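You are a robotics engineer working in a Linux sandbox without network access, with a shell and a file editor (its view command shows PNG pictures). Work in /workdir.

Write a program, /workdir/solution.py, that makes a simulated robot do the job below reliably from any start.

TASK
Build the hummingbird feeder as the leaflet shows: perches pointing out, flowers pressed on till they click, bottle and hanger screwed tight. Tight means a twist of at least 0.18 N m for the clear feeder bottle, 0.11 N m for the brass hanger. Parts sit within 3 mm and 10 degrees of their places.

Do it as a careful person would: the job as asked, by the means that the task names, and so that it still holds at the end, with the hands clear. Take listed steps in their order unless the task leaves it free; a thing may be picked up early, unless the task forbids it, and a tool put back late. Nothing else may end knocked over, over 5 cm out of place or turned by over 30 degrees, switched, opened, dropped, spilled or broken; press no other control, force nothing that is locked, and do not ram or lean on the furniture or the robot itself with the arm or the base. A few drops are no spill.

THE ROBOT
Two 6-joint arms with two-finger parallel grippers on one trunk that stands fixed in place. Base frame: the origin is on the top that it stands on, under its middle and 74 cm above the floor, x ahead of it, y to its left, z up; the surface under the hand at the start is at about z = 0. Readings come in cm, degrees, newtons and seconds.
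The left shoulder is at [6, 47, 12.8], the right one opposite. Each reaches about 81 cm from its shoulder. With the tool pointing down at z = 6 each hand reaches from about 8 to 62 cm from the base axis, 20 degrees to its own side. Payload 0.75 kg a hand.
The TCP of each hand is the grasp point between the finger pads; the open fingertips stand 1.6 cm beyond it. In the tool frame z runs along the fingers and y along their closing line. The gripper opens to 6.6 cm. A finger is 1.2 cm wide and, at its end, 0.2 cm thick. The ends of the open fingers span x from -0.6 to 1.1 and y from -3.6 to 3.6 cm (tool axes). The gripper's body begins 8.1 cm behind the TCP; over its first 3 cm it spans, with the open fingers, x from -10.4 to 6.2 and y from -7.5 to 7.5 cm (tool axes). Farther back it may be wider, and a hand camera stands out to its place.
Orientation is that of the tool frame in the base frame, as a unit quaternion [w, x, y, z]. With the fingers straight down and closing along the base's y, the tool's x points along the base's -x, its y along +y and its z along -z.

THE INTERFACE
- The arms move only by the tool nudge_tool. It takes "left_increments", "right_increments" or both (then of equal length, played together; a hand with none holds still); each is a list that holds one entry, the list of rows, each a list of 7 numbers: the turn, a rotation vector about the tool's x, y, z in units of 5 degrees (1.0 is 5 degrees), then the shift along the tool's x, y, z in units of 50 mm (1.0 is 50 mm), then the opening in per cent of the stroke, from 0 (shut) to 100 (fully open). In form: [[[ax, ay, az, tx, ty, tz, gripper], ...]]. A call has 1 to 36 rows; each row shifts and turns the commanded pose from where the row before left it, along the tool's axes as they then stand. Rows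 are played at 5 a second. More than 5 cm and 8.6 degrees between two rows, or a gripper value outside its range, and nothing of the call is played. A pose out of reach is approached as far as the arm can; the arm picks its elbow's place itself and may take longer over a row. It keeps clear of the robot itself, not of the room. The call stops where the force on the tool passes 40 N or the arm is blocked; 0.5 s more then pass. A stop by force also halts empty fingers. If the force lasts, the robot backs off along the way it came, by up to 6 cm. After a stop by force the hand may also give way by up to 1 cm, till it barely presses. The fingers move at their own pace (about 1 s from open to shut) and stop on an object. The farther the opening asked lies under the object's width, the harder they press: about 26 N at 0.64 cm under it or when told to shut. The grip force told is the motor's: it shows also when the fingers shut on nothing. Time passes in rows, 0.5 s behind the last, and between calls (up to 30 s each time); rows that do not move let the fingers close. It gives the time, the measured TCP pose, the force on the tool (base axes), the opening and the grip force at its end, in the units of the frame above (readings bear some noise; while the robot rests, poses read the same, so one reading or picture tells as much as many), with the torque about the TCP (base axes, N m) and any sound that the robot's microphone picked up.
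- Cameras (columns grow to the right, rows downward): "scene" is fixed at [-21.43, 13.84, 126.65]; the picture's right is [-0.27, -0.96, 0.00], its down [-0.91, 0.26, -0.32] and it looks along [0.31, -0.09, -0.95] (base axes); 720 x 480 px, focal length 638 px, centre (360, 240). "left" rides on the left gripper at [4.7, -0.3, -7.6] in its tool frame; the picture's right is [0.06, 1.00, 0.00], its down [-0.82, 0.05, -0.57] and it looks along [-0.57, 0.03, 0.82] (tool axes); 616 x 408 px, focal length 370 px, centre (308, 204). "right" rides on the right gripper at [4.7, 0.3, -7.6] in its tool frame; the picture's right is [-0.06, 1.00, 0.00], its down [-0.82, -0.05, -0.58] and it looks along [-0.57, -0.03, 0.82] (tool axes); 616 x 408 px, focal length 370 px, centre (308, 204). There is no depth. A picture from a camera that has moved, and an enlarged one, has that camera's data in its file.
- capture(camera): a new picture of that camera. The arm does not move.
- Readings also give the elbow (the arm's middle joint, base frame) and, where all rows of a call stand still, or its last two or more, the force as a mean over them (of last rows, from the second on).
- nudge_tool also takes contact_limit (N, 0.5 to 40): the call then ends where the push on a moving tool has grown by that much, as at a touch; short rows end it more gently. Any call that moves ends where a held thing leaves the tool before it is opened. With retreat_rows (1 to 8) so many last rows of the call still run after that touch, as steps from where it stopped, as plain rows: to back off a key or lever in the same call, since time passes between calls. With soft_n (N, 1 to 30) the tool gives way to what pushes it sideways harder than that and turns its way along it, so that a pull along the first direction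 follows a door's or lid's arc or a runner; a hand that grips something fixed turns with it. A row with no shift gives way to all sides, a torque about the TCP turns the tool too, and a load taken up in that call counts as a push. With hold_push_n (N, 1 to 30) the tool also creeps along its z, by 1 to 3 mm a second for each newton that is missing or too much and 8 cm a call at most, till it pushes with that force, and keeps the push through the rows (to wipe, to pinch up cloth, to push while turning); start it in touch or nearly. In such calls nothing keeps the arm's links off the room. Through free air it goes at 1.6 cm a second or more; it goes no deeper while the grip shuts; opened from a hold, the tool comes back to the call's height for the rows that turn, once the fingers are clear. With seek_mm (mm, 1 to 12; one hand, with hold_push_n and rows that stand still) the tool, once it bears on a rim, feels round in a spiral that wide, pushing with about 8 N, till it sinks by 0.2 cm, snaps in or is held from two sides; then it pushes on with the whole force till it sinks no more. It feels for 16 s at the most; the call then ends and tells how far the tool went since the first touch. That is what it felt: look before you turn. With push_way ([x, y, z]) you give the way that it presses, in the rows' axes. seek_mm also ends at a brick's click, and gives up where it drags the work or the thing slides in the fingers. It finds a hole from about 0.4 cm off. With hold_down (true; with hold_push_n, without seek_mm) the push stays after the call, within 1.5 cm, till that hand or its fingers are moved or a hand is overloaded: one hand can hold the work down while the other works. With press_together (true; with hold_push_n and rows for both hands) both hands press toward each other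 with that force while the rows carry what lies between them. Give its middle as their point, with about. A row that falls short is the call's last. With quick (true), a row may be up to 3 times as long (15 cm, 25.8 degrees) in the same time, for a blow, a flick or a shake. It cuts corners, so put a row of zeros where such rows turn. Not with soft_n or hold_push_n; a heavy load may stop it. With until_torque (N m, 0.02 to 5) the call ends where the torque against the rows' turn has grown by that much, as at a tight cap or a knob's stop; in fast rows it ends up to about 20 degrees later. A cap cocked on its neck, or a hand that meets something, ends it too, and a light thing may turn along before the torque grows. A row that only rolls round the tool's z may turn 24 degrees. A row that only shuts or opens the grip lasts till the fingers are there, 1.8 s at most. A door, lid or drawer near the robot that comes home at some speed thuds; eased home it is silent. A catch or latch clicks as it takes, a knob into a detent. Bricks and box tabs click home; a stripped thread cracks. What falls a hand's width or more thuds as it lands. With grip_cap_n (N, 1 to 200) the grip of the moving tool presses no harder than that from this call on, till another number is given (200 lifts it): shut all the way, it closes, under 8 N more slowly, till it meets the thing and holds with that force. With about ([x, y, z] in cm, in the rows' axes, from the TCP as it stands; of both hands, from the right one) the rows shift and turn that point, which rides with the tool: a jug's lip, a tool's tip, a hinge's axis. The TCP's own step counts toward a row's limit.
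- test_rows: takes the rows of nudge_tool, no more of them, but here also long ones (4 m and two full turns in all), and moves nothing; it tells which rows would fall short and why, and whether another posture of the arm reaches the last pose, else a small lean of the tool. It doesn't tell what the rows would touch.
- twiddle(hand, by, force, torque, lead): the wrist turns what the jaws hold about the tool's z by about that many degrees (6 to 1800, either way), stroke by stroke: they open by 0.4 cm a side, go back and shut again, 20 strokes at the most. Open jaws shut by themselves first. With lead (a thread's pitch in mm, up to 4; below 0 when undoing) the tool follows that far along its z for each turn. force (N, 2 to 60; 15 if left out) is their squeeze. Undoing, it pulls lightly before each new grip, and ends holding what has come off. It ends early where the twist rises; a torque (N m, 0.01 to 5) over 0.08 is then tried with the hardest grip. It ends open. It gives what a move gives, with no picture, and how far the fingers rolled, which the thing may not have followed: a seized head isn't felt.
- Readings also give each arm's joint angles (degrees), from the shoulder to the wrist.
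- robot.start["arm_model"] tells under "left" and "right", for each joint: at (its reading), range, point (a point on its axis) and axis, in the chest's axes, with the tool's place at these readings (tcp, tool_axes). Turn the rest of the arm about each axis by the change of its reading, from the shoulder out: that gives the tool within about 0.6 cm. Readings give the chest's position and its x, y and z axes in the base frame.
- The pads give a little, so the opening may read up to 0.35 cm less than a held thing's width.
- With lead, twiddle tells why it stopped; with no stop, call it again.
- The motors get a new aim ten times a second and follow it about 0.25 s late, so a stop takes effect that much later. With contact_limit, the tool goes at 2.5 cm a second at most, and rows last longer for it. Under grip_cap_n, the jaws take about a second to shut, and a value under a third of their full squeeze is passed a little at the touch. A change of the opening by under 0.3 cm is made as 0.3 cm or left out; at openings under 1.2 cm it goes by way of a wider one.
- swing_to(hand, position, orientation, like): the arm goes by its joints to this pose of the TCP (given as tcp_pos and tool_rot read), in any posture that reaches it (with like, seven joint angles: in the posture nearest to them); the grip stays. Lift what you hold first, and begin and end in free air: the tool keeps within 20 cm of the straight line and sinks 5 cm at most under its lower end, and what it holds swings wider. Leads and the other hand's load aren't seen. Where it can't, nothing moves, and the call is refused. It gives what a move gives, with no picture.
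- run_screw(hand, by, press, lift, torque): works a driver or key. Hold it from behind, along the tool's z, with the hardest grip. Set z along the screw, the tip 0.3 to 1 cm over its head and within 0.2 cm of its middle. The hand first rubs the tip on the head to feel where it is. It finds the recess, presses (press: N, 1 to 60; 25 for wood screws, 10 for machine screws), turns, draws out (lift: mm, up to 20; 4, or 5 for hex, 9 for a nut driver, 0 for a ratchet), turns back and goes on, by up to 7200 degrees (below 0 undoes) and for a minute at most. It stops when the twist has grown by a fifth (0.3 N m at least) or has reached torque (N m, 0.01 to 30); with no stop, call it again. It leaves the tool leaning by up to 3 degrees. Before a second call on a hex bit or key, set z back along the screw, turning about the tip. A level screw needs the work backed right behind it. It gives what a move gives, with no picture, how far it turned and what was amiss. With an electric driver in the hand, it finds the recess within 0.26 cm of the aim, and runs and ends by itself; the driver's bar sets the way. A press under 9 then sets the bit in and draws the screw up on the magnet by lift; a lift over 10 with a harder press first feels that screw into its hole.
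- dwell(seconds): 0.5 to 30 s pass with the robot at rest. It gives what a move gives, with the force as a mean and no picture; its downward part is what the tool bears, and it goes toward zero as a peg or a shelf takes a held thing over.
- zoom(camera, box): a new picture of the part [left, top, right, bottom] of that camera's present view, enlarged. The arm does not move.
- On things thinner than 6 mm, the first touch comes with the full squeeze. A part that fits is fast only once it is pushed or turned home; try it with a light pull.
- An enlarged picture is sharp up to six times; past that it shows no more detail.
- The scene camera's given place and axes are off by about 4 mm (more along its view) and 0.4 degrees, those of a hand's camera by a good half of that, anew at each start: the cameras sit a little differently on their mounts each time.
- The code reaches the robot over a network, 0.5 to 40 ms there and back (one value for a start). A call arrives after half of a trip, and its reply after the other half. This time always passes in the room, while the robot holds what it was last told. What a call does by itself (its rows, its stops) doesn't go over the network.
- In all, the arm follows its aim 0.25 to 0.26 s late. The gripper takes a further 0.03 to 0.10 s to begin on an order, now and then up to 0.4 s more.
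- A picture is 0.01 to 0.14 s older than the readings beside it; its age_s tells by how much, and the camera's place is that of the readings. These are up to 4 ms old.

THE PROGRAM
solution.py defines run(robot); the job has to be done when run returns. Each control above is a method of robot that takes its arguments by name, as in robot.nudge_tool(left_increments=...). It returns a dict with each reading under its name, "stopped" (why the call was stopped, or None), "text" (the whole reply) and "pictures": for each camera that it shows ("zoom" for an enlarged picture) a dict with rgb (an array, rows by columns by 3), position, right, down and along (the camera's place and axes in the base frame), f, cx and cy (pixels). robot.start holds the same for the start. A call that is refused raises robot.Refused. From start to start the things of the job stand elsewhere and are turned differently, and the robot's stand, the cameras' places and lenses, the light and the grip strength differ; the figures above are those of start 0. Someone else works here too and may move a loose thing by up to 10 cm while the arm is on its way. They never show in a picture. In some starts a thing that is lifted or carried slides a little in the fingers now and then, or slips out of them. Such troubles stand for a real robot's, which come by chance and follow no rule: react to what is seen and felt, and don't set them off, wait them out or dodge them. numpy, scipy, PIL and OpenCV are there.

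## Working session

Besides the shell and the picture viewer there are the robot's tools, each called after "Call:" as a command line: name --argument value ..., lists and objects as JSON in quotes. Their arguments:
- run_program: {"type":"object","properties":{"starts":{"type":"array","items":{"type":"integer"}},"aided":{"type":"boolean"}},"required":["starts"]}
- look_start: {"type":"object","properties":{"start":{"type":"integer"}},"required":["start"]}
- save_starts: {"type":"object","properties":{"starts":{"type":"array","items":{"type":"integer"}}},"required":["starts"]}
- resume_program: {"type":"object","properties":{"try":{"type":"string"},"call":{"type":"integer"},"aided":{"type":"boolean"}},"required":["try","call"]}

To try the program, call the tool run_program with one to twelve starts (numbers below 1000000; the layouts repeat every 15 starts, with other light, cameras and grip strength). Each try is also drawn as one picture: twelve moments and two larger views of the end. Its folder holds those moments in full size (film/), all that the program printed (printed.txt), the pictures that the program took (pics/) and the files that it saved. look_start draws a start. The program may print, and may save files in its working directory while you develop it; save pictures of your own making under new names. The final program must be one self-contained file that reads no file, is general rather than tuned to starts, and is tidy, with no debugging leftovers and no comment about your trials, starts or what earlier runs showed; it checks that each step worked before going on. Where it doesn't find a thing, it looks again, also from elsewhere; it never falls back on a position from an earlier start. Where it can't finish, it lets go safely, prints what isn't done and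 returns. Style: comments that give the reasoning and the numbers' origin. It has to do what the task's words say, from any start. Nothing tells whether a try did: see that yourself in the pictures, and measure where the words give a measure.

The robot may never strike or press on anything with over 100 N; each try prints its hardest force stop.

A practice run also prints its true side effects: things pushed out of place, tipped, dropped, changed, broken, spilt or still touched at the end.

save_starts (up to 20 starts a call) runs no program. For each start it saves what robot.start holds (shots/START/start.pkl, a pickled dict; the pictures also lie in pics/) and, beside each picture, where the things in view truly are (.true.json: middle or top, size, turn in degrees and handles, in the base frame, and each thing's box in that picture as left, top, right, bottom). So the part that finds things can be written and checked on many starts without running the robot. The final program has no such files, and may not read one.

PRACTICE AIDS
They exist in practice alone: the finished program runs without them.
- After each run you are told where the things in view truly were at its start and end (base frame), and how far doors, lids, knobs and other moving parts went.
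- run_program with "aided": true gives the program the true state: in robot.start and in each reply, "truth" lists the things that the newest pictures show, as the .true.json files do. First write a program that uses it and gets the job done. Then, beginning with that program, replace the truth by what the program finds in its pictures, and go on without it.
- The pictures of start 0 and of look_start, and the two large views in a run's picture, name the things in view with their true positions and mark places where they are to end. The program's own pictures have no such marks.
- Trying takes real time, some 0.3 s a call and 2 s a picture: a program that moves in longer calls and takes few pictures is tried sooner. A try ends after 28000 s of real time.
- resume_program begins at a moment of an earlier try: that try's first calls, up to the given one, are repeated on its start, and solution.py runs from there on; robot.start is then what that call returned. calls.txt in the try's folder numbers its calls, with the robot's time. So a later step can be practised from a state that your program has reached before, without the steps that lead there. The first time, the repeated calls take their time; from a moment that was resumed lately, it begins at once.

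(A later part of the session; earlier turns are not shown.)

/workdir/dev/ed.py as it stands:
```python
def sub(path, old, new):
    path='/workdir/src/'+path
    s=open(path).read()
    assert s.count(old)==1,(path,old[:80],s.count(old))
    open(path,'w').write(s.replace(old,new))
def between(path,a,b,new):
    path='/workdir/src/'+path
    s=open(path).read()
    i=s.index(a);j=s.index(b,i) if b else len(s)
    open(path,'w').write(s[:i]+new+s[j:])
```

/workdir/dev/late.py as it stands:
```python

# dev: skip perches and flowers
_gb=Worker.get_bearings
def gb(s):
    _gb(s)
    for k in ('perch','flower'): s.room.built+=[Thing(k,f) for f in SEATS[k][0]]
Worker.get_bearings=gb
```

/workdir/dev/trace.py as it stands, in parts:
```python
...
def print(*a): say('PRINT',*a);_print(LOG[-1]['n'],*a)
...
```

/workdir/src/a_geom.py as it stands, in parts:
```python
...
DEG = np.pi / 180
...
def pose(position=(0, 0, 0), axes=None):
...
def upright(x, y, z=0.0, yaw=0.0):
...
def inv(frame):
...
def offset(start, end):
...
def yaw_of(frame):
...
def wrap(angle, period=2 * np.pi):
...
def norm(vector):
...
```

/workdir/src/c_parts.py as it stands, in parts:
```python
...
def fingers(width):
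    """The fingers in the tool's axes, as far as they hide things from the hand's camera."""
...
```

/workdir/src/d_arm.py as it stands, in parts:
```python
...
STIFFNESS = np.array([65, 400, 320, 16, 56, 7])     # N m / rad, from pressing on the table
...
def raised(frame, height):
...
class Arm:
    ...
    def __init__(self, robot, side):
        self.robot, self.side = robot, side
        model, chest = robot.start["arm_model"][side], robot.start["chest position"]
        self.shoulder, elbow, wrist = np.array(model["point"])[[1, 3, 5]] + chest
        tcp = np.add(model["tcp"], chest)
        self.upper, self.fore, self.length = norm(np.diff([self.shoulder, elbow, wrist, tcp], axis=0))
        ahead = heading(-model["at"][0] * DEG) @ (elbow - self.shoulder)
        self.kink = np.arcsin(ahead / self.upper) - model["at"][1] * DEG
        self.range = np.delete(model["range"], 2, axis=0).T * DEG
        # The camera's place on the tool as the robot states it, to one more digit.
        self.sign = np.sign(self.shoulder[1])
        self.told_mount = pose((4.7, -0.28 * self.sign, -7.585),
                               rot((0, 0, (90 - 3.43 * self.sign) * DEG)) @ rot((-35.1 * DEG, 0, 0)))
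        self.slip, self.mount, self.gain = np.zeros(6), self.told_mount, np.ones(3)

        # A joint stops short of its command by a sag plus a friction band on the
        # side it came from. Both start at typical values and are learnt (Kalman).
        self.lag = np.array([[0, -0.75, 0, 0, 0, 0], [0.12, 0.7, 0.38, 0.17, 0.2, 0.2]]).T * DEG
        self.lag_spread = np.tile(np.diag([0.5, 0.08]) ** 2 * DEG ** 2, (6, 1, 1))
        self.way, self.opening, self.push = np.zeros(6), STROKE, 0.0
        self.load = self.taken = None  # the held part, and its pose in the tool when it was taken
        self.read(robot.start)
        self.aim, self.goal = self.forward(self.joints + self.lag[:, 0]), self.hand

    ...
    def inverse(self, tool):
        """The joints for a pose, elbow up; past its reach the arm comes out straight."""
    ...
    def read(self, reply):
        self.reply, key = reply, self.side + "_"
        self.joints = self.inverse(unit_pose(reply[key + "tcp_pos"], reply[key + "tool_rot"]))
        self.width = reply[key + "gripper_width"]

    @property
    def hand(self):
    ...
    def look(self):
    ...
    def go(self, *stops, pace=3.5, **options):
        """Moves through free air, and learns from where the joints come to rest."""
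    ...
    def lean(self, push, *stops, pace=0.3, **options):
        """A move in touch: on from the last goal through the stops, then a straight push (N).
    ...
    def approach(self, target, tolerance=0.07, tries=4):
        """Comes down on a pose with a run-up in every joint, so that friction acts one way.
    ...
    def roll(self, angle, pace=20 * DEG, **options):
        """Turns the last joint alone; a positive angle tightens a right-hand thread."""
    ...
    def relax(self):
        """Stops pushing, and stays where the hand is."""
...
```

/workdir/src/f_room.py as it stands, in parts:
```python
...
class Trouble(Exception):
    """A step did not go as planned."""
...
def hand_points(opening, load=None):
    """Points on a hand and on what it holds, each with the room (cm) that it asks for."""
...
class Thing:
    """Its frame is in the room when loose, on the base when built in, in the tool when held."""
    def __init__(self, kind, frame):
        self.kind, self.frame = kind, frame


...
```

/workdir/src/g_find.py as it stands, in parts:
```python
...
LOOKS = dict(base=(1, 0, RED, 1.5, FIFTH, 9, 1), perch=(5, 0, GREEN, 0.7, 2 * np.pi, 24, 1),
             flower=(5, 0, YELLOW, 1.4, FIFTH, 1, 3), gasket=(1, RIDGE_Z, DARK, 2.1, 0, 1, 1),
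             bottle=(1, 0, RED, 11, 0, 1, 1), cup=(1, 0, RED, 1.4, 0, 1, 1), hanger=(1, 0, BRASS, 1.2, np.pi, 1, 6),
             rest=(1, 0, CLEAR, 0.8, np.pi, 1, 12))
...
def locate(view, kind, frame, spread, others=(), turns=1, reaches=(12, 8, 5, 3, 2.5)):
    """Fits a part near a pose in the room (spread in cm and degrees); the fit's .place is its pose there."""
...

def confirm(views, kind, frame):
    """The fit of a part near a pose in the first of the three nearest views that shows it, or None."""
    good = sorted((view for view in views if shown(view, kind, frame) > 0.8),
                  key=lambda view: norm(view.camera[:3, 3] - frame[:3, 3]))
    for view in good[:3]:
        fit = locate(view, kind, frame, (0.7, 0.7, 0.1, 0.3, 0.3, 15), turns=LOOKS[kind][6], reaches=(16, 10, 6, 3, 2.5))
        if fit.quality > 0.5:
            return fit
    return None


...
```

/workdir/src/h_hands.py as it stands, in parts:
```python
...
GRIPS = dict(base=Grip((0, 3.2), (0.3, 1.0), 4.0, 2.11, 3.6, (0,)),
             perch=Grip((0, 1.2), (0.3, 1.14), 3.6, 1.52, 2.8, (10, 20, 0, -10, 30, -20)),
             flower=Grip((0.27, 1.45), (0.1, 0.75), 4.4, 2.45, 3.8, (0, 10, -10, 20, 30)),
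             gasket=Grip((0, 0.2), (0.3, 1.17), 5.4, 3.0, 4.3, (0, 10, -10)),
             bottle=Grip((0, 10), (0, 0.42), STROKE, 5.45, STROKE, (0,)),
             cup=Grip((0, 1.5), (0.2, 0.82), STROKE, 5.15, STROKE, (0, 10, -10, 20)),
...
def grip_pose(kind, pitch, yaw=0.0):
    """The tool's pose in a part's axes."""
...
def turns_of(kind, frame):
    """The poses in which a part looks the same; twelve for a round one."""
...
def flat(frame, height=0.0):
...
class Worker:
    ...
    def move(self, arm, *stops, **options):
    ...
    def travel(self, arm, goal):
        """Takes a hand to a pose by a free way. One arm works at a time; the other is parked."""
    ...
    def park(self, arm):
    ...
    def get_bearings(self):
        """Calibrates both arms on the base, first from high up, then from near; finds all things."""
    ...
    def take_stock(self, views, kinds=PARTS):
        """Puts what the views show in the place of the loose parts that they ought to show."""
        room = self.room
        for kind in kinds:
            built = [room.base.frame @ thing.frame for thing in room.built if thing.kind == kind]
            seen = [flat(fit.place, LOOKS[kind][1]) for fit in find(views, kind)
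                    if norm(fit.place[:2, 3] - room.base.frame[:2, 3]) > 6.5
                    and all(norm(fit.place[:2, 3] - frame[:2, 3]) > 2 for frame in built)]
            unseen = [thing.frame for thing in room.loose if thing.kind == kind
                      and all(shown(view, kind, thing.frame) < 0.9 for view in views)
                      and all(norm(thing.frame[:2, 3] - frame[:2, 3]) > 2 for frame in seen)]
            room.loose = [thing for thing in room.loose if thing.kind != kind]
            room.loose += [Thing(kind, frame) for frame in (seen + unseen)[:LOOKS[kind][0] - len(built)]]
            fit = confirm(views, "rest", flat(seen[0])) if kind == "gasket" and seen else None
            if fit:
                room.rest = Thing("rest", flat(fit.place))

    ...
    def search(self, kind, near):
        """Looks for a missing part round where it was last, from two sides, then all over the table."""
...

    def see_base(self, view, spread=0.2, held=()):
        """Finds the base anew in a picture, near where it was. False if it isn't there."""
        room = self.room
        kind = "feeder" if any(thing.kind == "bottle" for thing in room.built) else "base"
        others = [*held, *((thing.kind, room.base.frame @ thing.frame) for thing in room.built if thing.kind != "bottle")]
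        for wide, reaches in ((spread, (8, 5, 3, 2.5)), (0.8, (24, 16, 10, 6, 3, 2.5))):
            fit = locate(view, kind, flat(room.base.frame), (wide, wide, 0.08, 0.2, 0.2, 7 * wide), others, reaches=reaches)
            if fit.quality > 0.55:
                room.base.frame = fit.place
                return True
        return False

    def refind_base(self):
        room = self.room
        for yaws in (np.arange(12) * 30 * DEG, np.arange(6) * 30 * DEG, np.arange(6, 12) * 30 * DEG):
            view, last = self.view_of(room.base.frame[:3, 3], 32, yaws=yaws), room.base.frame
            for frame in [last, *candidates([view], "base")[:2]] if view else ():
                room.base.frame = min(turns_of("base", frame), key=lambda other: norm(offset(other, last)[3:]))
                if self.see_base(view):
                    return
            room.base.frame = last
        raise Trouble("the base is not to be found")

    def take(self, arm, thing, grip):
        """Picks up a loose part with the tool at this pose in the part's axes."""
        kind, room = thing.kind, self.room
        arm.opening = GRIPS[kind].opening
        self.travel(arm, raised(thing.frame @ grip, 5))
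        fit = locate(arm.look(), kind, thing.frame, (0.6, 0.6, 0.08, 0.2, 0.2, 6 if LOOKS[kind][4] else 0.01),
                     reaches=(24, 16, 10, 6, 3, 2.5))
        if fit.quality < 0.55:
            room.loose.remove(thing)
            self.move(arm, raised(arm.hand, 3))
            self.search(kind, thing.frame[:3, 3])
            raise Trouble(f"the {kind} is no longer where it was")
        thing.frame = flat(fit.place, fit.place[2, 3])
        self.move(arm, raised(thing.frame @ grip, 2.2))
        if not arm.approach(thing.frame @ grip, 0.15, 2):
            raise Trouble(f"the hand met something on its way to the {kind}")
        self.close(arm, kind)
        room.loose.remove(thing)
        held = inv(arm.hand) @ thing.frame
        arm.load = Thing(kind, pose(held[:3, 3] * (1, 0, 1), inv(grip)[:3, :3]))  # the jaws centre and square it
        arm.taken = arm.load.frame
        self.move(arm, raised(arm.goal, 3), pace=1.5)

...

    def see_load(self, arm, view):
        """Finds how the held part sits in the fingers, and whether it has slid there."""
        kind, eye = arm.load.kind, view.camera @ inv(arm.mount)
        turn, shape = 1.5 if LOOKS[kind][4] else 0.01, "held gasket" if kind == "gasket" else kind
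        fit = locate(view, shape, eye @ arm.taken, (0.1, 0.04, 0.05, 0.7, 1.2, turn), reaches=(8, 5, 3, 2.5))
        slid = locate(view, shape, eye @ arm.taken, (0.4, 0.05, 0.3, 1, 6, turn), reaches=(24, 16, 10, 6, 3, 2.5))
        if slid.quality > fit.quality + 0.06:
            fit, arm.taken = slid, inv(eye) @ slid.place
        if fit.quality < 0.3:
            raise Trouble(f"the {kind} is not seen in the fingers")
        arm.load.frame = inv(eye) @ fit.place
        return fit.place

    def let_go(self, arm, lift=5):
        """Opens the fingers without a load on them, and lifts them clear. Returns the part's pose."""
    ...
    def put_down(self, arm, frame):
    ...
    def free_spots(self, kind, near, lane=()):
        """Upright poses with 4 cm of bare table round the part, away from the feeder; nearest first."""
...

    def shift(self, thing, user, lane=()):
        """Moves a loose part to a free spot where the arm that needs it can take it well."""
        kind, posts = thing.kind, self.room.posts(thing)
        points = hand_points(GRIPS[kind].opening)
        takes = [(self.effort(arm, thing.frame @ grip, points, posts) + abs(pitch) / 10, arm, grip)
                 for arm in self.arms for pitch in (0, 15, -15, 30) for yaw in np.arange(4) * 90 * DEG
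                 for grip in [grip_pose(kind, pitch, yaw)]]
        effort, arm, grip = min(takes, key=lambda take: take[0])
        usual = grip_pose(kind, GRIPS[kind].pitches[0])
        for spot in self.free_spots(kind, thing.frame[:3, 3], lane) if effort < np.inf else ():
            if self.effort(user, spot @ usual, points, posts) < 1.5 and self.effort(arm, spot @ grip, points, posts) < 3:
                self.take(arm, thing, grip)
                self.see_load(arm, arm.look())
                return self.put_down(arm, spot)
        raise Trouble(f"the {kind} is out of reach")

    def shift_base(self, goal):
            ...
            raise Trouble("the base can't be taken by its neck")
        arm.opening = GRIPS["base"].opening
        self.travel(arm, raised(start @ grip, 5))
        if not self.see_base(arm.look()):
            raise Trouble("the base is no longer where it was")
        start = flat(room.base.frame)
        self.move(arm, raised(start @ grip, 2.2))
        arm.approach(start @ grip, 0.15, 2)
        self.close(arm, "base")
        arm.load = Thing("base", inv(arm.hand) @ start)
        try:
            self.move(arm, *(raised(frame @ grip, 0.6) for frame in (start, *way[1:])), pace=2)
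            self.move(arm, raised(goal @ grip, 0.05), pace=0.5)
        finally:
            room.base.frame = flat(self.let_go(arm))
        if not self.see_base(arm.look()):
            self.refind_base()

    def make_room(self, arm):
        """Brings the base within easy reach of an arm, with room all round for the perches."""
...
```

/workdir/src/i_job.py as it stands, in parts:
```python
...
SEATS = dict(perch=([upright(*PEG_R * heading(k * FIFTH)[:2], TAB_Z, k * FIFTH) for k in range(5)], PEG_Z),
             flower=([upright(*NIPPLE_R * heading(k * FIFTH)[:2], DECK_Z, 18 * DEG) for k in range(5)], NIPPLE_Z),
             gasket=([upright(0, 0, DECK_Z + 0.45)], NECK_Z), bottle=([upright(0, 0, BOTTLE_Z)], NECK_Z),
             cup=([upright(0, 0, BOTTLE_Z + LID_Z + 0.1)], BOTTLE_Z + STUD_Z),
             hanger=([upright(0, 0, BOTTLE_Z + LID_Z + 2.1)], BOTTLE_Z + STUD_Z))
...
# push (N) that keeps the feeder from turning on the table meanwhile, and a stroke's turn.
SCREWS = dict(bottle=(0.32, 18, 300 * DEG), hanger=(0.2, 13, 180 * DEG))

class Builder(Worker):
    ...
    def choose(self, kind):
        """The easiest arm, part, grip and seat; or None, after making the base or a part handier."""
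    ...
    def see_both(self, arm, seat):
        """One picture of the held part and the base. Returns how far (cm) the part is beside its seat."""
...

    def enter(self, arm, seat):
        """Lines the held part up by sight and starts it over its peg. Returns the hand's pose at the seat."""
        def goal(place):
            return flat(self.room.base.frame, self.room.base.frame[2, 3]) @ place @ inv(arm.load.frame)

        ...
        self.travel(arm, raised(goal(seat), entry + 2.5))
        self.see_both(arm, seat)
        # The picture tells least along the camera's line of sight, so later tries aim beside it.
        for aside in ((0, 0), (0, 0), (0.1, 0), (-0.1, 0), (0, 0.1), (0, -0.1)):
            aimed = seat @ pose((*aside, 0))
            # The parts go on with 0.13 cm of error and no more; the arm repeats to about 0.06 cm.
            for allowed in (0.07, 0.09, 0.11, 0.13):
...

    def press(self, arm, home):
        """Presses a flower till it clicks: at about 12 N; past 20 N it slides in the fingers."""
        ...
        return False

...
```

```bash
cd /workdir/dev; python - <<'EOF'
from ed import *
sub('g_find.py','def confirm(views, kind, frame):','def confirm(views, kind, frame, others=()):')
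sub('g_find.py','fit = locate(view, kind, frame, (0.7, 0.7, 0.1, 0.3, 0.3, 15), turns=LOOKS[kind][6], reaches=(16, 10, 6, 3, 2.5))',
 'fit = locate(view, kind, frame, (0.7, 0.7, 0.1, 0.3, 0.3, 15), others, LOOKS[kind][6], (16, 10, 6, 3, 2.5))')
sub('h_hands.py','confirm(views, "rest", flat(seen[0]))','confirm(views, "rest", flat(seen[0]), [(kind, seen[0])])')
sub('d_arm.py','''        self.load = self.taken = None  # the held part, and its pose in the tool when it was taken
''','''        self.load = self.taken = None  # the held part, and its pose in the tool when it was taken
        self.clicked = False
''')
sub('d_arm.py','''        self.width = reply[key + "gripper_width"]
''','''        self.width = reply[key + "gripper_width"]
        self.clicked |= "snap" in reply["text"]
''')
sub('f_room.py','''        self.kind, self.frame = kind, frame
''','''        self.kind, self.frame, self.fast = kind, frame, False
''')
sub('h_hands.py','''    def see_load(self, arm, view):''','''    def holds(self, arm):
        """Whether the fingers stand as wide as their load is; the pads give by up to 0.35 cm."""
        return arm.load is not None and abs(arm.width - GRIPS[arm.load.kind].width) < 0.35

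    def see_load(self, arm, view):''')
between('h_hands.py','''        self.close(arm, kind)
        room.loose.remove(thing)''','    def holds','''        room.loose.remove(thing)
        self.close(arm, kind, thing.frame, grip)
        self.move(arm, raised(arm.goal, 3), pace=1.5)

    def close(self, arm, kind, frame, grip):
        """Shuts the fingers on a part at this pose. The jaws centre it and square it."""
        arm.taken = pose((inv(arm.hand) @ frame)[:3, 3] * (1, 0, 1), inv(grip)[:3, :3])
        arm.load = Thing(kind, arm.taken)
        # The rubber ring is held by the jaws' place alone, with 2 N, so that it stays nearly round.
        arm.grip(GRIPS[kind].width if kind == "gasket" else 0)
        if not self.holds(arm):
            raise Trouble(f"the fingers missed the {kind}")

''')
sub('h_hands.py','''        self.close(arm, "base")
        arm.load = Thing("base", inv(arm.hand) @ start)
        try:
''','''        try:
            self.close(arm, "base", start, grip)
''')
sub('h_hands.py','''        if fit.quality < 0.3:
            raise Trouble(f"the {kind} is not seen in the fingers")
        arm.load.frame = inv(eye) @ fit.place
''','''        if fit.quality < 0.3 or not self.holds(arm):
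            raise Trouble(f"the {kind} is not seen in the fingers")
        arm.load.frame = inv(eye) @ fit.place
''')
between('i_job.py','    def press(',None,'''    def press(self, arm):
        """Presses a flower till it clicks: at about 12 N; past 20 N it slides in the fingers."""
        for push in (10, 15, 20):
            if not arm.clicked:
                arm.lean(push)
        if not arm.clicked:
            raise Trouble("the flower did not click")

    def twist(self, arm):
        """The torque (N m) with which the last joint's spring drives a screw in."""
        return STIFFNESS[5] * wrap(arm.joints - arm.inverse(arm.aim))[5]

    def screw(self, arm, thing):
        """Turns the held part home in strokes, till the twist is reached."""
        kind = thing.kind
        wanted, push, period = SCREWS[kind]
        for _ in range(10):
            arm.lean(6)
            while arm.joints[5] > arm.range[0, 5] + 10 * DEG and self.twist(arm) < wanted:
                snug = self.twist(arm) > 0.11
                if snug and arm.push < push:
                    arm.lean(push)
                angle = 3 * DEG if snug else min(20 * DEG, arm.joints[5] - arm.range[0, 5] - 5 * DEG)
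                if not arm.roll(angle) or not self.holds(arm):
                    raise Trouble(f"the {kind} can't be turned")
            thing.frame = flat(inv(self.room.base.frame) @ arm.hand @ arm.load.frame, thing.frame[2, 3]) 
            thing.frame[:2, 3] = 0
            if self.twist(arm) >= wanted:
                return
            arm.relax()
            arm.grip(GRIPS[kind].release)
            arm.roll(-period * ((arm.range[1, 5] - 8 * DEG - arm.joints[5]) // period))
            arm.grip(0)
        raise Trouble(f"the {kind} does not get tight")

    def fetch(self, kind):
        """Brings a part and starts it over its peg. Returns the arm, or None if it only made ready."""
        room = self.room
        if not any(thing.kind == kind for thing in room.loose):
            self.search(kind, room.base.frame[:3, 3])
            if not any(thing.kind == kind for thing in room.loose):
                raise Trouble(f"no {kind} is to be found")
        plan = self.choose(kind)
        if plan is None:
            return None
        arm, thing, grip, seat = plan
        self.take(arm, thing, grip)
        self.see_load(arm, arm.look())
        arm.clicked = False
        home = self.enter(arm, seat, grip)
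        room.built.append(Thing(kind, seat))
        if kind not in SCREWS:
            arm.lean(0 if kind == "gasket" else 4, home, pace=0.5)
        return arm

    def see_seated(self, view, thing):
        """Fits a built-in part. Returns its pose on the base, or None if it is not on its seat."""
        room, kind = self.room, thing.kind
        if not self.see_base(view, without=thing):
            raise Trouble("the base is no longer where it was")
        others = [("base", room.base.frame), *((other.kind, room.base.frame @ other.frame) for other in room.built
                                               if other is not thing and other.kind != "gasket")]
        fit = locate(view, kind, room.base.frame @ thing.frame, (0.1, 0.1, 0.3, 1, 1, 6 if LOOKS[kind][4] else 0.01), others)
        return inv(room.base.frame) @ fit.place if fit.quality > 0.4 else None

    def take_again(self, thing):
        """Grips a part anew that is on its seat but not yet home. Returns the arm."""
        room, kind = self.room, thing.kind
        points, posts = hand_points(GRIPS[kind].release), room.posts(thing)
        effort, arm, seat, grip = min((
            (self.effort(arm, room.base.frame @ seat @ grip, points, posts) + rank, arm, seat, grip)
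            for arm in self.arms for seat in turns_of(kind, thing.frame)
            for rank, pitch in enumerate(GRIPS[kind].pitches) for grip in [grip_pose(kind, pitch)]), key=lambda way: way[0])
        thing.frame, arm.opening = seat, GRIPS[kind].release
        self.travel(arm, raised(room.base.frame @ seat @ grip, 5))
        seen = self.see_seated(arm.look(), thing)
        if seen is None:
            room.built.remove(thing)
            raise Trouble(f"the {kind} is not on its seat")
        frame = room.base.frame @ upright(*seat[:2, 3], seen[2, 3], yaw_of(seen))
        self.move(arm, raised(frame @ grip, 2.2))
        arm.approach(frame @ grip, 0.1, 3)
        self.close(arm, kind, frame, grip)
        if kind not in SCREWS:
            arm.lean(0 if kind == "gasket" else 4, room.base.frame @ seat @ grip, pace=0.5)
        return arm

    def add(self, kind):
        """Builds in one part, or finishes one, and checks by sight that it is on its seat."""
        room = self.room
        arm = self.take_again(room.built[-1]) if room.built and not room.built[-1].fast else self.fetch(kind)
        if arm is None:
            return
        thing = room.built[-1]
        if kind == "flower":
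            self.press(arm)
        elif kind in SCREWS:
            self.screw(arm, thing)
        self.let_go(arm)
        seen = self.see_seated(arm.look(), thing)
        if seen is None:
            raise Trouble(f"the {kind} is not seen on its seat")
        thing.fast = True

    def recover(self):
        """Gets the hand clear and empty after a trouble, and looks how things now stand."""
        arm, room = self.busy, self.room
        if arm is None:
            return
        load, near, seated = arm.load, arm.hand[:3, 3], bool(room.built) and not room.built[-1].fast
        arm.relax()
        if self.holds(arm) and not seated:
            arm.go(raised(arm.hand, 3), pace=1.5)
            try:
                self.see_load(arm, arm.look())
                self.refind_base()
                return self.lay_aside(arm)
            except Trouble as trouble:
                print(trouble)
        arm.grip(GRIPS[load.kind].release if load else arm.opening)
        arm.load = None
        arm.go(raised(arm.hand, 5), pace=2)
        if load and not seated:
            self.search(load.kind, near)
        self.refind_base()

    def missing(self, kind):
        return len(SEATS[kind][0]) - sum(thing.kind == kind and thing.fast for thing in self.room.built)

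    def build(self):
        self.get_bearings()
        for kind in SEATS:
            ready, troubled = kind not in ("perch", "gasket"), False
            for _ in range(2 * len(SEATS[kind][0]) + 5):
                try:
                    if troubled:
                        self.recover()
                    troubled = False
                    if not ready:
                        group = [thing.frame[:3, 3] for thing in self.room.loose
                                 if (thing.kind in ("perch", "flower")) == (kind == "perch")]
                        self.make_room(min(self.arms, key=lambda arm: norm(np.mean(group, axis=0) - arm.shoulder)))
                    ready = True
                    if self.missing(kind):
                        self.add(kind)
                except Trouble as trouble:
                    print(trouble)
                    troubled = True
            if self.missing(kind):
                raise Trouble(f"the {kind} could not be built in")
        self.park(self.busy)


def run(robot):
    Builder(robot).build()
''')
sub('i_job.py','def enter(self, arm, seat):','def enter(self, arm, seat, grip):')
sub('i_job.py','''        self.see_both(arm, seat)
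        # The picture tells''','''        self.see_both(arm, seat)
        slide = offset(inv(grip), arm.load.frame)
        if norm(slide[:2]) > (0.25 if kind in SCREWS else 0.6) or norm(slide[3:5]) > (3 if kind in SCREWS else 12) * DEG:
            raise Trouble(f"the {kind} has slid in the fingers")
        # The picture tells''')
sub('i_job.py','SCREWS = dict(bottle=(0.32, 18, 300 * DEG), hanger=(0.2, 13, 180 * DEG))','SCREWS = dict(bottle=(0.32, 18, 10 * DEG), hanger=(0.22, 13, 180 * DEG))')
sub('h_hands.py','''    def see_base(self, view, spread=0.2, held=()):''','''    def see_base(self, view, spread=0.2, held=(), without=None):''')
sub('h_hands.py','''any(thing.kind == "bottle" for thing in room.built) else''','''any(thing.kind == "bottle" and thing.fast for thing in room.built) else''')
sub('h_hands.py','''for thing in room.built if thing.kind != "bottle")]''','''for thing in room.built
                           if thing.kind != "bottle" or not thing.fast)]''')
sub('h_hands.py',', held=(), without=None):',', held=()):')
sub('i_job.py','self.see_base(view, without=thing)','self.see_base(view)')
sub('h_hands.py','''    def shift(self, thing, user''','''    def lay_aside(self, arm):
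        """Puts the held part down on a free spot where it can be taken again."""
        kind = arm.load.kind
        points, posts = hand_points(GRIPS[kind].opening), self.room.posts()
        for spot in self.free_spots(kind, arm.hand[:3, 3] * (1, 1, 0)):
            if self.effort(arm, spot @ inv(arm.load.frame), points, posts) < 1.5:
                return self.put_down(arm, spot)
        raise Trouble(f"there is no room to put the {kind} down")

    def shift(self, thing, user''')
s=open('late.py').read().replace("Worker.get_bearings=gb","    for t in s.room.built: t.fast=True\nWorker.get_bearings=gb");open('late.py','w').write(s)
EOF
cd ..; dev/mk.sh dev/late.py; python -c "
import pickle;s=pickle.load(open('shots/0/start.pkl','rb'));print(s['arm_model']['right']['range'],'text' in s)"
```

```text
[[-175.0, 175.0], [-104.0, 70.0], [0.0, 0.0], [2.0, 178.0], [-175.0, 175.0], [-105.0, 126.0], [-175.0, 175.0]] True
```

Call:
run_program --starts '[0,1,3]'

```text
start 0: the program ran to its end; ended at 850 s after 576 calls; force stops 0; side effects: none; picture: runs/023_start0/film.png
truly, at the start (base frame, cm): feeder base middle [17.6, 4.3, 2.0], turned -81.0 degrees; green perch middle [18.2, 21.4, 0.8], turned -127.0 degrees; green perch middle [20.5, 30.3, 0.8], turned -82.0 degrees; green perch middle [19.7, 37.2, 0.8], turned -117.0 degrees; green perch middle [25.6, 22.0, 0.8], turned -97.0 degrees; green perch middle [27.3, 30.9, 0.8], turned -88.0 degrees; black gasket middle [4.1, -14.1, 2.0], turned -96.0 degrees; red ant guard cup middle [17.8, -24.1, 1.0], turned -79.0 degrees; yellow flower middle [4.1, 16.2, 0.8], turned -125.0 degrees; yellow flower middle [10.9, 30.8, 0.8], turned -80.0 degrees; yellow flower middle [-2.5,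 32.1, 0.8], turned -96.0 degrees; yellow flower middle [3.9, 21.7, 0.8], turned -123.0 degrees; yellow flower middle [1.5, 27.5, 0.8], turned -105.0 degrees; clear feeder bottle middle [19.0, -15.3, 7.1], turned -120.0 degrees; brass hanger middle [5.0, -30.2, 2.1], turned -73.0 degrees; leaflet middle [43.6, 15.5, 13.3], turned -85.0 degrees
truly, at the end (base frame, cm): feeder base middle [14.2, -2.8, 2.0], turned -78.0 degrees; green perch middle [18.2, 21.4, 0.8], turned -127.0 degrees; green perch middle [20.5, 30.3, 0.8], turned -82.0 degrees; green perch middle [19.7, 37.2, 0.8], turned -117.0 degrees; green perch middle [25.6, 22.0, 0.8], turned -97.0 degrees; green perch middle [27.3, 30.9, 0.8], turned -88.0 degrees; red ant guard cup middle [14.7, -2.7, 14.8], turned -115.0 degrees; yellow flower middle [4.1, 16.2, 0.8], turned -125.0 degrees; yellow flower middle [10.9, 30.8, 0.8], turned -80.0 degrees; yellow flower middle [-2.5, 32.1, 0.8], turned -96.0 degrees; yellow flower middle [3.9, 21.7, 0.8], turned -123.0 degrees; yellow flower middle [1.5, 27.5, 0.8], turned -105.0 degrees; clear feeder bottle middle [14.7, -2.7, 9.7], turned -100.0 degrees; brass hanger middle [14.7, -2.7, 17.9], turned 158.0 degrees; gasket rest middle [4.1, -14.2, 0.9], turned -96.0 degrees; leaflet middle [43.6, 15.5, 13.3], turned -85.0 degrees
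208 the base is no longer where it was
229 the base is no longer where it was
247 the base is no longer where it was
275 the base is no longer where it was
284 the base is not to be found
331 the right arm was stopped: stopped in row 4 (right hand): the held thing left the tool; the commanded pose is now the measured one
463 the base is no longer where it was
483 the base is no longer where it was
490 the hanger is not on its seat
528 no hanger is to be found
566 the hanger is no longer where it was
576 the hanger is no longer where it was
Traceback (most recent call last):
  File "solution.py", line 1616, in run
    try: _run(Spy(robot))
         ~~~~^^^^^^^^^^^^
  File "solution.py", line 1540, in run
    Builder(robot).build()
    ~~~~~~~~~~~~~~~~~~~~^^
  File "solution.py", line 1535, in build
    raise Trouble(f"the {kind} could not be built in")
<run_path>.Trouble: the hanger could not be built in

start 1: the program ran to its end; ended at 80 s after 38 calls; force stops 0; side effects: none; picture: runs/023_start1/film.png
truly, at the start (base frame, cm): feeder base middle [17.4, 4.5, 2.0], turned -60.0 degrees; green perch middle [16.7, 22.0, 0.8], turned -88.0 degrees; green perch middle [18.1, 29.4, 0.8], turned -83.0 degrees; green perch middle [10.8, 31.7, 0.8], turned -89.0 degrees; green perch middle [32.6, 16.9, 0.8], turned -71.0 degrees; green perch middle [33.7, 25.4, 0.8], turned -117.0 degrees; black gasket middle [-0.2, -15.4, 2.0], turned -108.0 degrees; red ant guard cup middle [22.5, -24.5, 1.0], turned -104.0 degrees; yellow flower middle [-1.3, 21.5, 0.8], turned -71.0 degrees; yellow flower middle [3.4, 24.3, 0.8], turned -89.0 degrees; yellow flower middle [2.0, 30.3, 0.8], turned -81.0 degrees; yellow flower middle [3.0, 14.4, 0.8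], turned -91.0 degrees; yellow flower middle [9.9, 22.9, 0.8], turned -88.0 degrees; clear feeder bottle middle [30.0, -15.7, 7.1], turned -67.0 degrees; leaflet middle [48.8, -11.6, 13.3], turned -92.0 degrees; gasket rest middle [-0.2, -15.4, 0.9], turned -108.0 degrees
truly, at the end (base frame, cm): feeder base middle [17.4, 4.5, 2.0], turned -60.0 degrees; green perch middle [16.7, 22.0, 0.8], turned -88.0 degrees; green perch middle [18.1, 29.4, 0.8], turned -83.0 degrees; green perch middle [10.8, 31.7, 0.8], turned -89.0 degrees; green perch middle [33.7, 25.4, 0.8], turned -117.0 degrees; black gasket middle [-0.2, -15.4, 2.0], turned -108.0 degrees; red ant guard cup middle [22.5, -24.5, 1.0], turned -104.0 degrees; yellow flower middle [-1.3, 21.5, 0.8], turned -71.0 degrees; yellow flower middle [3.4, 24.3, 0.8], turned -89.0 degrees; yellow flower middle [2.0, 30.3, 0.8], turned -81.0 degrees; yellow flower middle [3.0, 14.4, 0.8], turned -91.0 degrees; yellow flower middle [9.9, 22.9, 0.8], turned -88.0 degrees; gasket rest middle [-0.2, -15.4, 0.9], turned -108.0 degrees; leaflet middle [48.8, -11.6, 13.3], turned -92.0 degrees
ile "solution.py", line 1616, in run
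    try: _run(Spy(robot))
         ~~~~^^^^^^^^^^^^
  File "solution.py", line 1540, in run
    Builder(robot).build()
    ~~~~~~~~~~~~~~~~~~~~^^
  File "solution.py", line 1516, in build
    self.get_bearings()
    ~~~~~~~~~~~~~~~~~^^
  File "solution.py", line 1545, in gb
    _gb(s)
    ~~~^^^
  File "solution.py", line 1064, in get_bearings
    raise Trouble("the pictures of the base do not agree")
<run_path>.Trouble: the pictures of the base do not agree

start 3: the program ran to its end; ended at 497 s after 379 calls; force stops 0; side effects: none; picture: runs/023_start3/film.png
truly, at the start (base frame, cm): feeder base middle [17.4, 5.7, 2.0], turned -114.0 degrees; green perch middle [21.0, 21.4, 0.8], turned -98.0 degrees; green perch middle [18.1, 29.5, 0.8], turned -88.0 degrees; green perch middle [25.4, 36.8, 0.8], turned -59.0 degrees; green perch middle [31.8, 21.6, 0.8], turned -95.0 degrees; green perch middle [30.2, 28.7, 0.8], turned -86.0 degrees; black gasket middle [3.3, -18.2, 2.0], turned -69.0 degrees; red ant guard cup middle [14.7, -30.7, 1.0], turned -95.0 degrees; yellow flower middle [3.2, 9.0, 0.8], turned -104.0 degrees; yellow flower middle [3.7, 19.7, 0.8], turned -94.0 degrees; yellow flower middle [-0.6, 24.9, 0.8], turned -67.0 degrees; yellow flower middle [11.4, 19.9, 0.8], turned -82.0 degrees; yellow flower middle [10.5, 28.7, 0.8], turned -116.0 degrees; clear feeder bottle middle [20.3, -20.0, 7.1], turned -68.0 degrees; brass hanger middle [6.8, -30.2, 2.1], turned -98.0 degrees; leaflet middle [51.5, -7.1, 13.3], turned -88.0 degrees
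truly, at the end (base frame, cm): feeder base middle [19.9, -0.7, 2.0], turned -120.0 degrees; green perch middle [21.0, 21.4, 0.8], turned -98.0 degrees; green perch middle [18.1, 29.5, 0.8], turned -88.0 degrees; green perch middle [25.4, 36.8, 0.8], turned -59.0 degrees; green perch middle [31.8, 21.6, 0.8], turned -95.0 degrees; green perch middle [30.2, 28.7, 0.8], turned -86.0 degrees; red ant guard cup middle [20.4, -0.9, 14.8], turned 139.0 degrees; yellow flower middle [3.2, 9.0, 0.8], turned -104.0 degrees; yellow flower middle [3.7, 19.7, 0.8], turned -94.0 degrees; yellow flower middle [-0.6, 24.9, 0.8], turned -67.0 degrees; yellow flower middle [11.4, 19.9, 0.8], turned -82.0 degrees; yellow flower middle [10.5, 28.7, 0.8], turned -116.0 degrees; clear feeder bottle middle [20.4, -1.0, 9.7], turned -57.0 degrees; brass hanger middle [20.4, -1.0, 17.9], turned 95.0 degrees
356 the hanger can't be turned
```

```bash
cd /workdir; cat > dev/tr.sh <<'EOF'
#!/bin/sh
# dev/tr.sh RUN FROM TO [width] : trace lines of calls FROM..TO (runs of rolls are folded)
awk -v a=$2 -v b=$3 '($1+0>=a && $1+0<=b)' /workdir/runs/$1*/trace.txt | sed 's/  */ /g; s/\[ /[/g' | grep -v "load vs taken" | awk '$2=="roll" && $3>0 {r=r" "$5; last=$0; next} {if(r!=""){print "   tw"r; print last; r=""} print}' | sed 's/ 0\.\([0-9][0-9]\)[0-9]\b/ .\1/g' | cut -c1-${4:-150}
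EOF
dev/tr.sh 023_start3 60 379 130 | grep -v "travel\|find"
```

```text
60 approach x1 p[3.5 -18. 3.1] e[0.9 0.2 -0.2] F[-0.3 1.1 4.4] w5.41
61 grip 3.0 w 3.04 1.9
63 fit held gasket q0.44 [0.6 0.3 0.5 0. -1.2 -0. ]
63 fit held gasket q0.70 [-1.2 0. 4. 0.1 2. -0. ]
65 fit held gasket q0.57 [0.2 0. 0.1 0.1 1. 0. ]
65 fit held gasket q0.62 [-0.3 0. 1.1 0.2 3.4 0. ]
65 fit base q0.90 [0.5 0.5 0.2 0. 0. 0. ]
65 miss 0.19
69 approach x4 p[19.2 -2.1 5.2] e[0.1 0. -0.2] F[-0.3 1.2 4. ] w3.04
70 fit held gasket q0.58 [0.2 0. 0. 0. 1. 0. ]
70 fit held gasket q0.60 [-0.4 0. 1.1 0.2 3.4 0. ]
70 fit base q0.91 [-0.3 -0.3 0.2 -0. -0. -0. ]
70 miss 0.08
71 approach x1 p[19.2 -2.1 5.3] e[-0. -0.2 0.3] F[0.3 1.2 4.2] w3.04
72 fit held gasket q0.57 [0.2 -0. 0. 0.1 0.9 0. ]
72 fit held gasket q0.58 [-0.3 0. 1. 0.2 3.3 0. ]
72 fit base q0.92 [-0.1 0.2 0.4 0. -0. -0. ]
72 miss 0.09
73 lean 0 p[19.3 -2. 4.8] e[0.7 0.9 3.2] F[0.4 2.4 8.6] w3.58
74 lean 4 p[19.2 -2.4 4. ] e[0.1 -2.3 -4.4] F[-0.62 -1. 2.6 ] w3.59
75 lean 0 p[19.3 -2.2 3.8] e[0.5 -0.9 1.9] F[-2.25 -5.27 9.7 ] w3.59
77 grip 4.3 w 4.3 0.1
79 fit base q0.82 [0.3 -1.2 0.3 0. 0.1 0.1]
79 fit gasket q0.89 [-0.4 -0.5 -4.6 0.1 0.1 -0. ]
79 ADD bottle cpu 37
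79 TAKE bottle right [20.38 -20.18] pitch 0
81 fit bottle q0.91 [-0. -0.4 -0.2 0. 0. -0. ]
83 approach x1 p[20.4 -20.2 10.4] e[-0.1 -0.1 -0.4] F[0.1 -0.4 3.9] w6.59
84 grip 0 w 5.42 26.1
86 fit bottle q0.78 [0.3 0.5 0.6 0.4 -0.1 -0. ]
86 fit bottle q0.79 [0.3 0.6 0.7 0.5 -0.1 -0. ]
88 fit bottle q0.88 [0.1 0.4 0.8 0.4 -0.1 -0. ]
88 fit bottle q0.88 [0.1 0.5 0.9 0.4 -0.1 -0. ]
88 fit base q0.88 [0.7 -0.5 -0.2 -0. 0. 0. ]
88 miss 0.35
92 approach x4 p[19.4 -2.5 14.6] e[0.9 0.2 1. ] F[0.5 1.3 2.9] w5.42
93 fit bottle q0.86 [0.1 0.4 0.8 0.3 -0.1 0. ]
93 fit bottle q0.87 [0.1 0.5 0.9 0.4 -0.1 -0. ]
93 fit base q0.91 [-0.4 0.1 -0.1 -0. -0. 0.1]
93 miss 0.17
97 approach x4 p[19.3 -2.4 14.5] e[-0.1 1.3 -0.8] F[-0.6 -0.4 2.4] w5.42
98 fit bottle q0.83 [0.2 0.4 0.8 0.4 -0.2 -0. ]
98 fit bottle q0.86 [0.2 0.5 0.9 0.4 -0.2 -0. ]
98 fit base q0.93 [-0.3 0.2 -0.4 -0. 0. 0. ]
98 miss 0.11
102 approach x4 p[19.2 -2.6 14.5] e[-0.7 -0.1 0.4] F[0.3 0.7 2.3] w5.42
103 fit bottle q0.82 [0.2 0.4 0.8 0.4 -0.2 -0. ]
103 fit bottle q0.84 [0.2 0.5 0.9 0.4 -0.2 -0. ]
103 fit base q0.93 [0.2 0. -0.2 -0. -0. 0.1]
103 miss 0.03
104 lean 0 p[19.2 -2.6 13.8] e[-0.9 -0.3 0.6] F[-0.2 1.1 2.5] w5.42
105 lean 6 p[19.2 -2.6 13.5] e[-0.5 -0.3 -2. ] F[-0.42 -1.3 6.26] w5.42
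   tw .07 .02 .05 .06 .07 .04 .07 .03 .07
114 roll 20 tw .07 M 0.04 p[19.1 -2.7 13.4] e[-1.1 -1.6 -3.1] F[-1.6 -3.8 5.1] w5.42
116 grip 6.6 w 6.6 0.0
117 roll -330 tw .00 M -0.01 p[19.1 -2.7 13.7] e[-0.2 0. 2.3] F[-0.5 -4.4 -0.4] w6.60
118 grip 0 w 5.47 26.4
119 lean 6 p[19.1 -2.6 13.7] e[0. 0.6 2.3] F[-0.81 -2.88 2.26] w5.47
   tw .03 .07 .06 .04 .04 .08 .04 .05 .05 .04 .06 .06 .08 .08 .06 .07 .06
136 roll 12 tw .06 M 0.05 p[18.9 -2.7 13.5] e[-2.3 0.1 0.6] F[-0.8 -1.6 0.5] w5.45
138 grip 6.6 w 6.55 0.0
139 roll -330 tw -0.064 M -0.03 p[18.9 -2.5 13.8] e[-0. 1.7 2.8] F[1.6 0.9 0.4] w6.55
140 grip 0 w 5.48 26.5
141 lean 6 p[18.9 -2.5 13.8] e[0.3 1.6 2.7] F[1.46 3.67 6.34] w5.48
   tw .06 .06 .02 .04 .07 .07 .04 .06 .04 .06 .05 .10 .07 .07 .03 .04 .09
158 roll 10 tw .09 M 0.13 p[18.8 -2.6 13.6] e[-1.4 0.7 1. ] F[-0.3 2.2 4.2] w5.47
160 grip 6.6 w 6.58 0.1
161 roll -330 tw -0.071 M -0.03 p[18.8 -2.6 13.8] e[0. 0.6 1.8] F[0.3 1.1 0.1] w6.58
162 grip 0 w 5.41 25.8
163 lean 6 p[18.8 -2.6 13.8] e[-0.1 0.3 1.8] F[-0.8 -2. 2.5] w5.41
   tw .16
164 roll 20 tw .16 M 0.18 p[18.6 -2.6 13.8] e[-1.6 0.1 1.9] F[-0.6 -3.6 1.7] w5.41
165 lean 18 p[18.6 -2.6 13.8] e[-1.7 0.3 1.7] F[-1.42 -4.66 8.71] w5.41
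   tw .12 .27 .29 .28 .26 .23 .31 .24 .24 .27 .28 .29 .27 .27 .22 .26 .27 .28 .16 .26 .22 .25 .31 .25 .22 .24 .27 .32 .27 .33
195 roll 3 tw .33 M 0.46 p[18.9 -2.7 13.6] e[0.9 -1. 0.6] F[1.9 2.4 14.3] w5.41
197 grip 6.6 w 6.6 0.0
199 fit base q0.79 [-1.8 4.1 0.2 0. -0. 0.2]
199 fit bottle q0.64 [1.3 -0.1 0.3 -0.1 -0.8 -0. ]
199 ADD cup cpu 40
199 TAKE cup right [14.71 -30.8 ] pitch 0
201 fit cup q0.97 [-0.8 0.3 -2.5 0. 0.1 -0. ]
203 approach x1 p[14.9 -30.7 2.1] e[1.2 -0.4 -0. ] F[-0.1 0. 5.4] w6.60
204 grip 0 w 5.29 25.6
206 fit cup q0.84 [0.6 -0. 1.1 0.3 0.2 -0. ]
206 fit cup q0.84 [0.5 -0. 1.2 0.3 0.3 0. ]
208 fit cup q0.71 [0.8 0. 0.9 0.4 -0.2 -0. ]
208 fit cup q0.74 [0.5 0. 1.1 0.5 0.2 0. ]
208 fit feeder q0.74 [1.1 -0.2 0.1 0.1 0. -0. ]
208 miss 0.24
212 approach x4 p[18.8 -2.4 19.4] e[-0.5 -0.5 1.2] F[-0.1 1.8 3.9] w5.29
213 fit cup q0.71 [0.7 -0. 0.9 0.4 -0.1 -0. ]
213 fit cup q0.74 [0.6 0. 1.1 0.5 0.2 -0. ]
213 fit feeder q0.77 [-0.6 0.2 -0.1 0.1 -0. 0.4]
213 miss 0.03
214 lean 0 p[18.9 -2.4 18.6] e[-0.2 0.2 1. ] F[-0.5 1.4 7.3] w5.29
215 lean 4 p[18.9 -2.4 15.8] e[0.3 -0.1 -2.5] F[0.21 1.56 5.43] w5.29
217 grip 6.6 w 6.59 0.0
219 fit feeder q0.74 [0.1 -0.5 -0.1 0. -0. -0.5]
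219 fit cup q0.79 [0. -0.6 -2.5 0.2 0.4 -0. ]
219 ADD hanger cpu 42
219 TAKE hanger right [6.87 -30.24] pitch 0
221 fit hanger q0.86 [-1.7 0.5 -0.1 0. -0. 0.5]
223 approach x1 p[6.8 -30.4 2. ] e[0.2 0.1 -0.5] F[1.1 0.3 4.9] w3.98
224 grip 0 w 2.29 26.3
226 fit hanger q0.73 [1.6 -0. 0.5 0. 0.9 0.7]
226 fit hanger q0.71 [1.4 -0. 0.8 0. 0.8 0.7]
228 fit hanger q0.60 [1.7 0. 0.4 0.1 0.5 0.3]
228 fit hanger q0.58 [1.4 0. 0.8 0.1 0.4 0.2]
228 fit feeder q0.90 [0.3 0. -0.1 -0. -0. -0.1]
228 miss 0.17
232 approach x4 p[18.8 -2.7 19.1] e[-1. 0.5 0.4] F[0.1 1.6 3.7] w2.29
233 fit hanger q0.48 [1.7 -0. 0.4 0.1 0.4 0.2]
233 fit hanger q0.49 [1.4 -0. 0.8 0.1 0.2 0.1]
233 fit feeder q0.90 [-0.3 0.1 -0.3 0. -0.1 0.2]
233 miss 0.12
237 approach x4 p[18.7 -2.6 19. ] e[-1.5 1.1 0.3] F[0.6 1.9 3.3] w2.29
238 fit hanger q0.47 [1.7 -0. 0.4 0.1 0.4 0.2]
238 fit hanger q0.48 [1.3 -0. 0.9 0.1 0. 0.1]
238 fit feeder q0.90 [-0.1 -0. -0.2 -0. -0.1 -0.1]
238 miss 0.15
242 approach x4 p[18.9 -2.7 19. ] e[0.2 1.1 -0.2] F[0.7 0.1 4.3] w2.29
243 fit hanger q0.49 [1.7 -0. 0.4 0.1 0.4 0.3]
243 fit hanger q0.50 [1.3 -0. 1. 0.1 -0.1 0.2]
243 fit feeder q0.88 [-0.1 -0.1 -0.3 0. -0.1 0.1]
243 miss 0.13
247 approach x4 p[18.8 -2.7 19. ] e[-0.4 0.3 0. ] F[-0.9 1.3 3.9] w2.29
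248 fit hanger q0.48 [1.7 -0. 0.4 0.1 0.4 0.4]
248 fit hanger q0.52 [1.3 -0. 1. 0.1 0. 0.3]
248 fit feeder q0.88 [0.2 -0. -0.1 0. -0.1 0. ]
248 miss 0.04
249 lean 0 p[18.9 -2.8 18.2] e[-0.1 0.1 0.3] F[-0.3 0.6 2.6] w2.29
250 lean 6 p[18.9 -2.8 18.1] e[0.6 -0.5 -1.4] F[0.48 2.4 9.28] w2.29
   tw .05 .04 .03 .03 .01 .04 .05 .03 .02
259 roll 20 tw .02 M 0.05 p[18.9 -2.8 18. ] e[0.6 -0.3 -2.4] F[2.5 5.1 10.4] w2.29
261 grip 4.0 w 3.98 0.0
262 roll -180 tw -0.056 M -0.01 p[18.9 -2.8 18. ] e[-0.5 -0.4 0.3] F[-1.6 -3.8 -2.9] w3.98
263 grip 0 w 2.3 25.5
264 lean 6 p[18.9 -2.8 18. ] e[-0.5 -0.4 0.3] F[0.9 2.46 5.65] w2.30
   tw .02 .02 .01 .03 .03 .03 .04 .03 .04
273 roll 20 tw .04 M 0.04 p[18.9 -3. 17.9] e[-0.5 -1.8 -0.4] F[-0.5 -4. -0.1] w2.29
275 grip 4.0 w 3.98 0.0
276 roll -180 tw -0.065 M 0.01 p[18.9 -3.1 18. ] e[-0.3 -0.8 0.5] F[-0.8 -5. -3.4] w3.98
277 grip 0 w 2.3 26.1
278 lean 6 p[18.9 -3. 18. ] e[-0.3 -0.6 0.4] F[2.06 5.36 4.64] w2.30
   tw .05 .04 .05 .01 .02 .03 .05 .03 .04
287 roll 20 tw .04 M 0.01 p[18.9 -3.1 17.9] e[0. -1.3 -0.7] F[1.4 2.6 3.7] w2.29
289 grip 4.0 w 4.0 0.1
290 roll -180 tw -0.043 M 0.03 p[18.9 -3.2 17.9] e[-0.3 -0.9 0.2] F[-1.8 -7.8 -3.9] w3.98
291 grip 0 w 2.3 26.1
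292 lean 6 p[18.9 -3.2 17.9] e[-0.1 -0.6 0.3] F[1.78 5.78 7. ] w2.30
   tw .02 .02 .05 .05 .00 .00 .03 .05 .03
301 roll 20 tw .03 M 0.02 p[18.8 -3.3 17.8] e[-1. -1.4 -0.3] F[-0.3 -2.9 0.3] w2.29
303 grip 4.0 w 3.98 0.0
304 roll -180 tw -0.074 M 0.00 p[18.7 -3.4 17.9] e[-0.7 -1.4 0.5] F[0.4 0.7 -0.7] w4.00
305 grip 0 w 2.3 26.1
306 lean 6 p[18.7 -3.3 17.9] e[-0.5 -0.9 0.5] F[-0.01 -1.36 1.23] w2.30
   tw .03 .02 .05 .04 .03 .01 .02 .05 .06
315 roll 20 tw .06 M 0.03 p[18.7 -3.3 17.8] e[-0.9 -0.8 -0.3] F[0. 0.4 1.4] w2.29
317 grip 4.0 w 3.98 0.1
318 roll -180 tw -0.065 M 0.01 p[18.7 -3.4 18. ] e[0.1 -0.7 1.4] F[-0.4 0.8 -0.3] w3.98
319 grip 0 w 2.3 26.3
320 lean 6 p[18.7 -3.4 18. ] e[0.4 -0.4 1.4] F[1.8 3.88 5.68] w2.30
   tw .02 .04 .04 .05 .01 .03 .04 .04 .05
329 roll 20 tw .05 M -0.02 p[18.7 -3.4 17.9] e[-0.2 -0.8 0.3] F[0.5 -1.4 2. ] w2.29
331 grip 4.0 w 3.98 0.1
332 roll -180 tw -0.083 M 0.00 p[18.7 -3.4 17.9] e[-0.3 -0.3 0.2] F[0.6 3.4 0.3] w3.98
333 grip 0 w 2.29 26.4
334 lean 6 p[18.6 -3.5 17.9] e[-0.4 -0.8 0.4] F[-1.13 -3.96 0.03] w2.29
   tw .02 .03 .03 .05 .07 .09 .08 .12
342 roll 20 tw .12 M 0.16 p[18.6 -3.5 17.8] e[-0.8 -1. -0.5] F[1.1 4.6 5.1] w2.28
343 lean 13 p[18.6 -3.5 17.8] e[-0.8 -0.9 -0.5] F[0.34 1.39 8.17] w2.28
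   tw .11 .12 .16 .14 .16 .13 .07
350 roll 3 tw .07 M 0.14 p[18.6 -3.5 17.7] e[-0.5 -0.8 -1.2] F[-0.6 -0.6 5.7] w2.26
352 grip 4.0 w 3.96 0.3
353 roll -180 tw -0.070 M -0.03 p[18.7 -3.5 17.7] e[0.2 -0.4 0. ] F[0. 1.9 -0.5] w3.96
354 grip 0 w 0.0 20.3
355 lean 6 p[18.7 -3.5 17.7] e[1.1 -0.5 -0.1] F[1. 2.49 2.33] w0.00
   tw .01
356 roll 20 tw .01 M 0.03 p[18.7 -3.6 17.7] e[1.1 -0.6 -0.2] F[-0.2 -0.5 -0.2] w0.00
356 PRINT the hanger can't be turned
356 RECOVER
358 grip 4.0 w 4.0 0.0
361 fit feeder q0.07 [-0.3 -0.4 -0. 0. -0. -0. ]
361 fit feeder q0.56 [14.1 -12.7 -0.3 0. -0. 8.3]
361 ADD hanger cpu 46
363 fit feeder q0.84 [0. -0.4 -0.1 0. -0. 0.2]
363 fit hanger q0.57 [0.1 -0. 0.3 -0. 0. 5.2]
367 approach x3 p[20.4 -1.2 17.9] e[1. 0.8 0. ] F[0. 0.4 4.8] w4.00
368 grip 0 w 2.26 25.7
369 lean 6 p[20.4 -1.2 17.8] e[0.9 0.9 -0.6] F[0.88 5.11 13.38] w2.26
   tw .21
370 roll 20 tw .21 M 0.21 p[20.4 -1.2 17.8] e[1. 1. -0.9] F[1.4 2.6 10.7] w2.27
371 lean 13 p[20.4 -1.2 17.8] e[1. 1. -1.] F[2.63 7.6 16.8 ] w2.27
   tw .15 .20 .22
374 roll 3 tw .22 M 0.29 p[20.4 -1.3 17.6] e[0.7 -0.3 -2.5] F[-0.2 -1. 13.1] w2.24
376 grip 4.0 w 4.04 0.0
378 fit feeder q0.72 [0.9 -1.6 -0.1 0. -0. -0. ]
378 fit hanger q0.55 [0.2 -0.3 0.5 -0.3 0.2 13.2]
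379 END cpu 47
```

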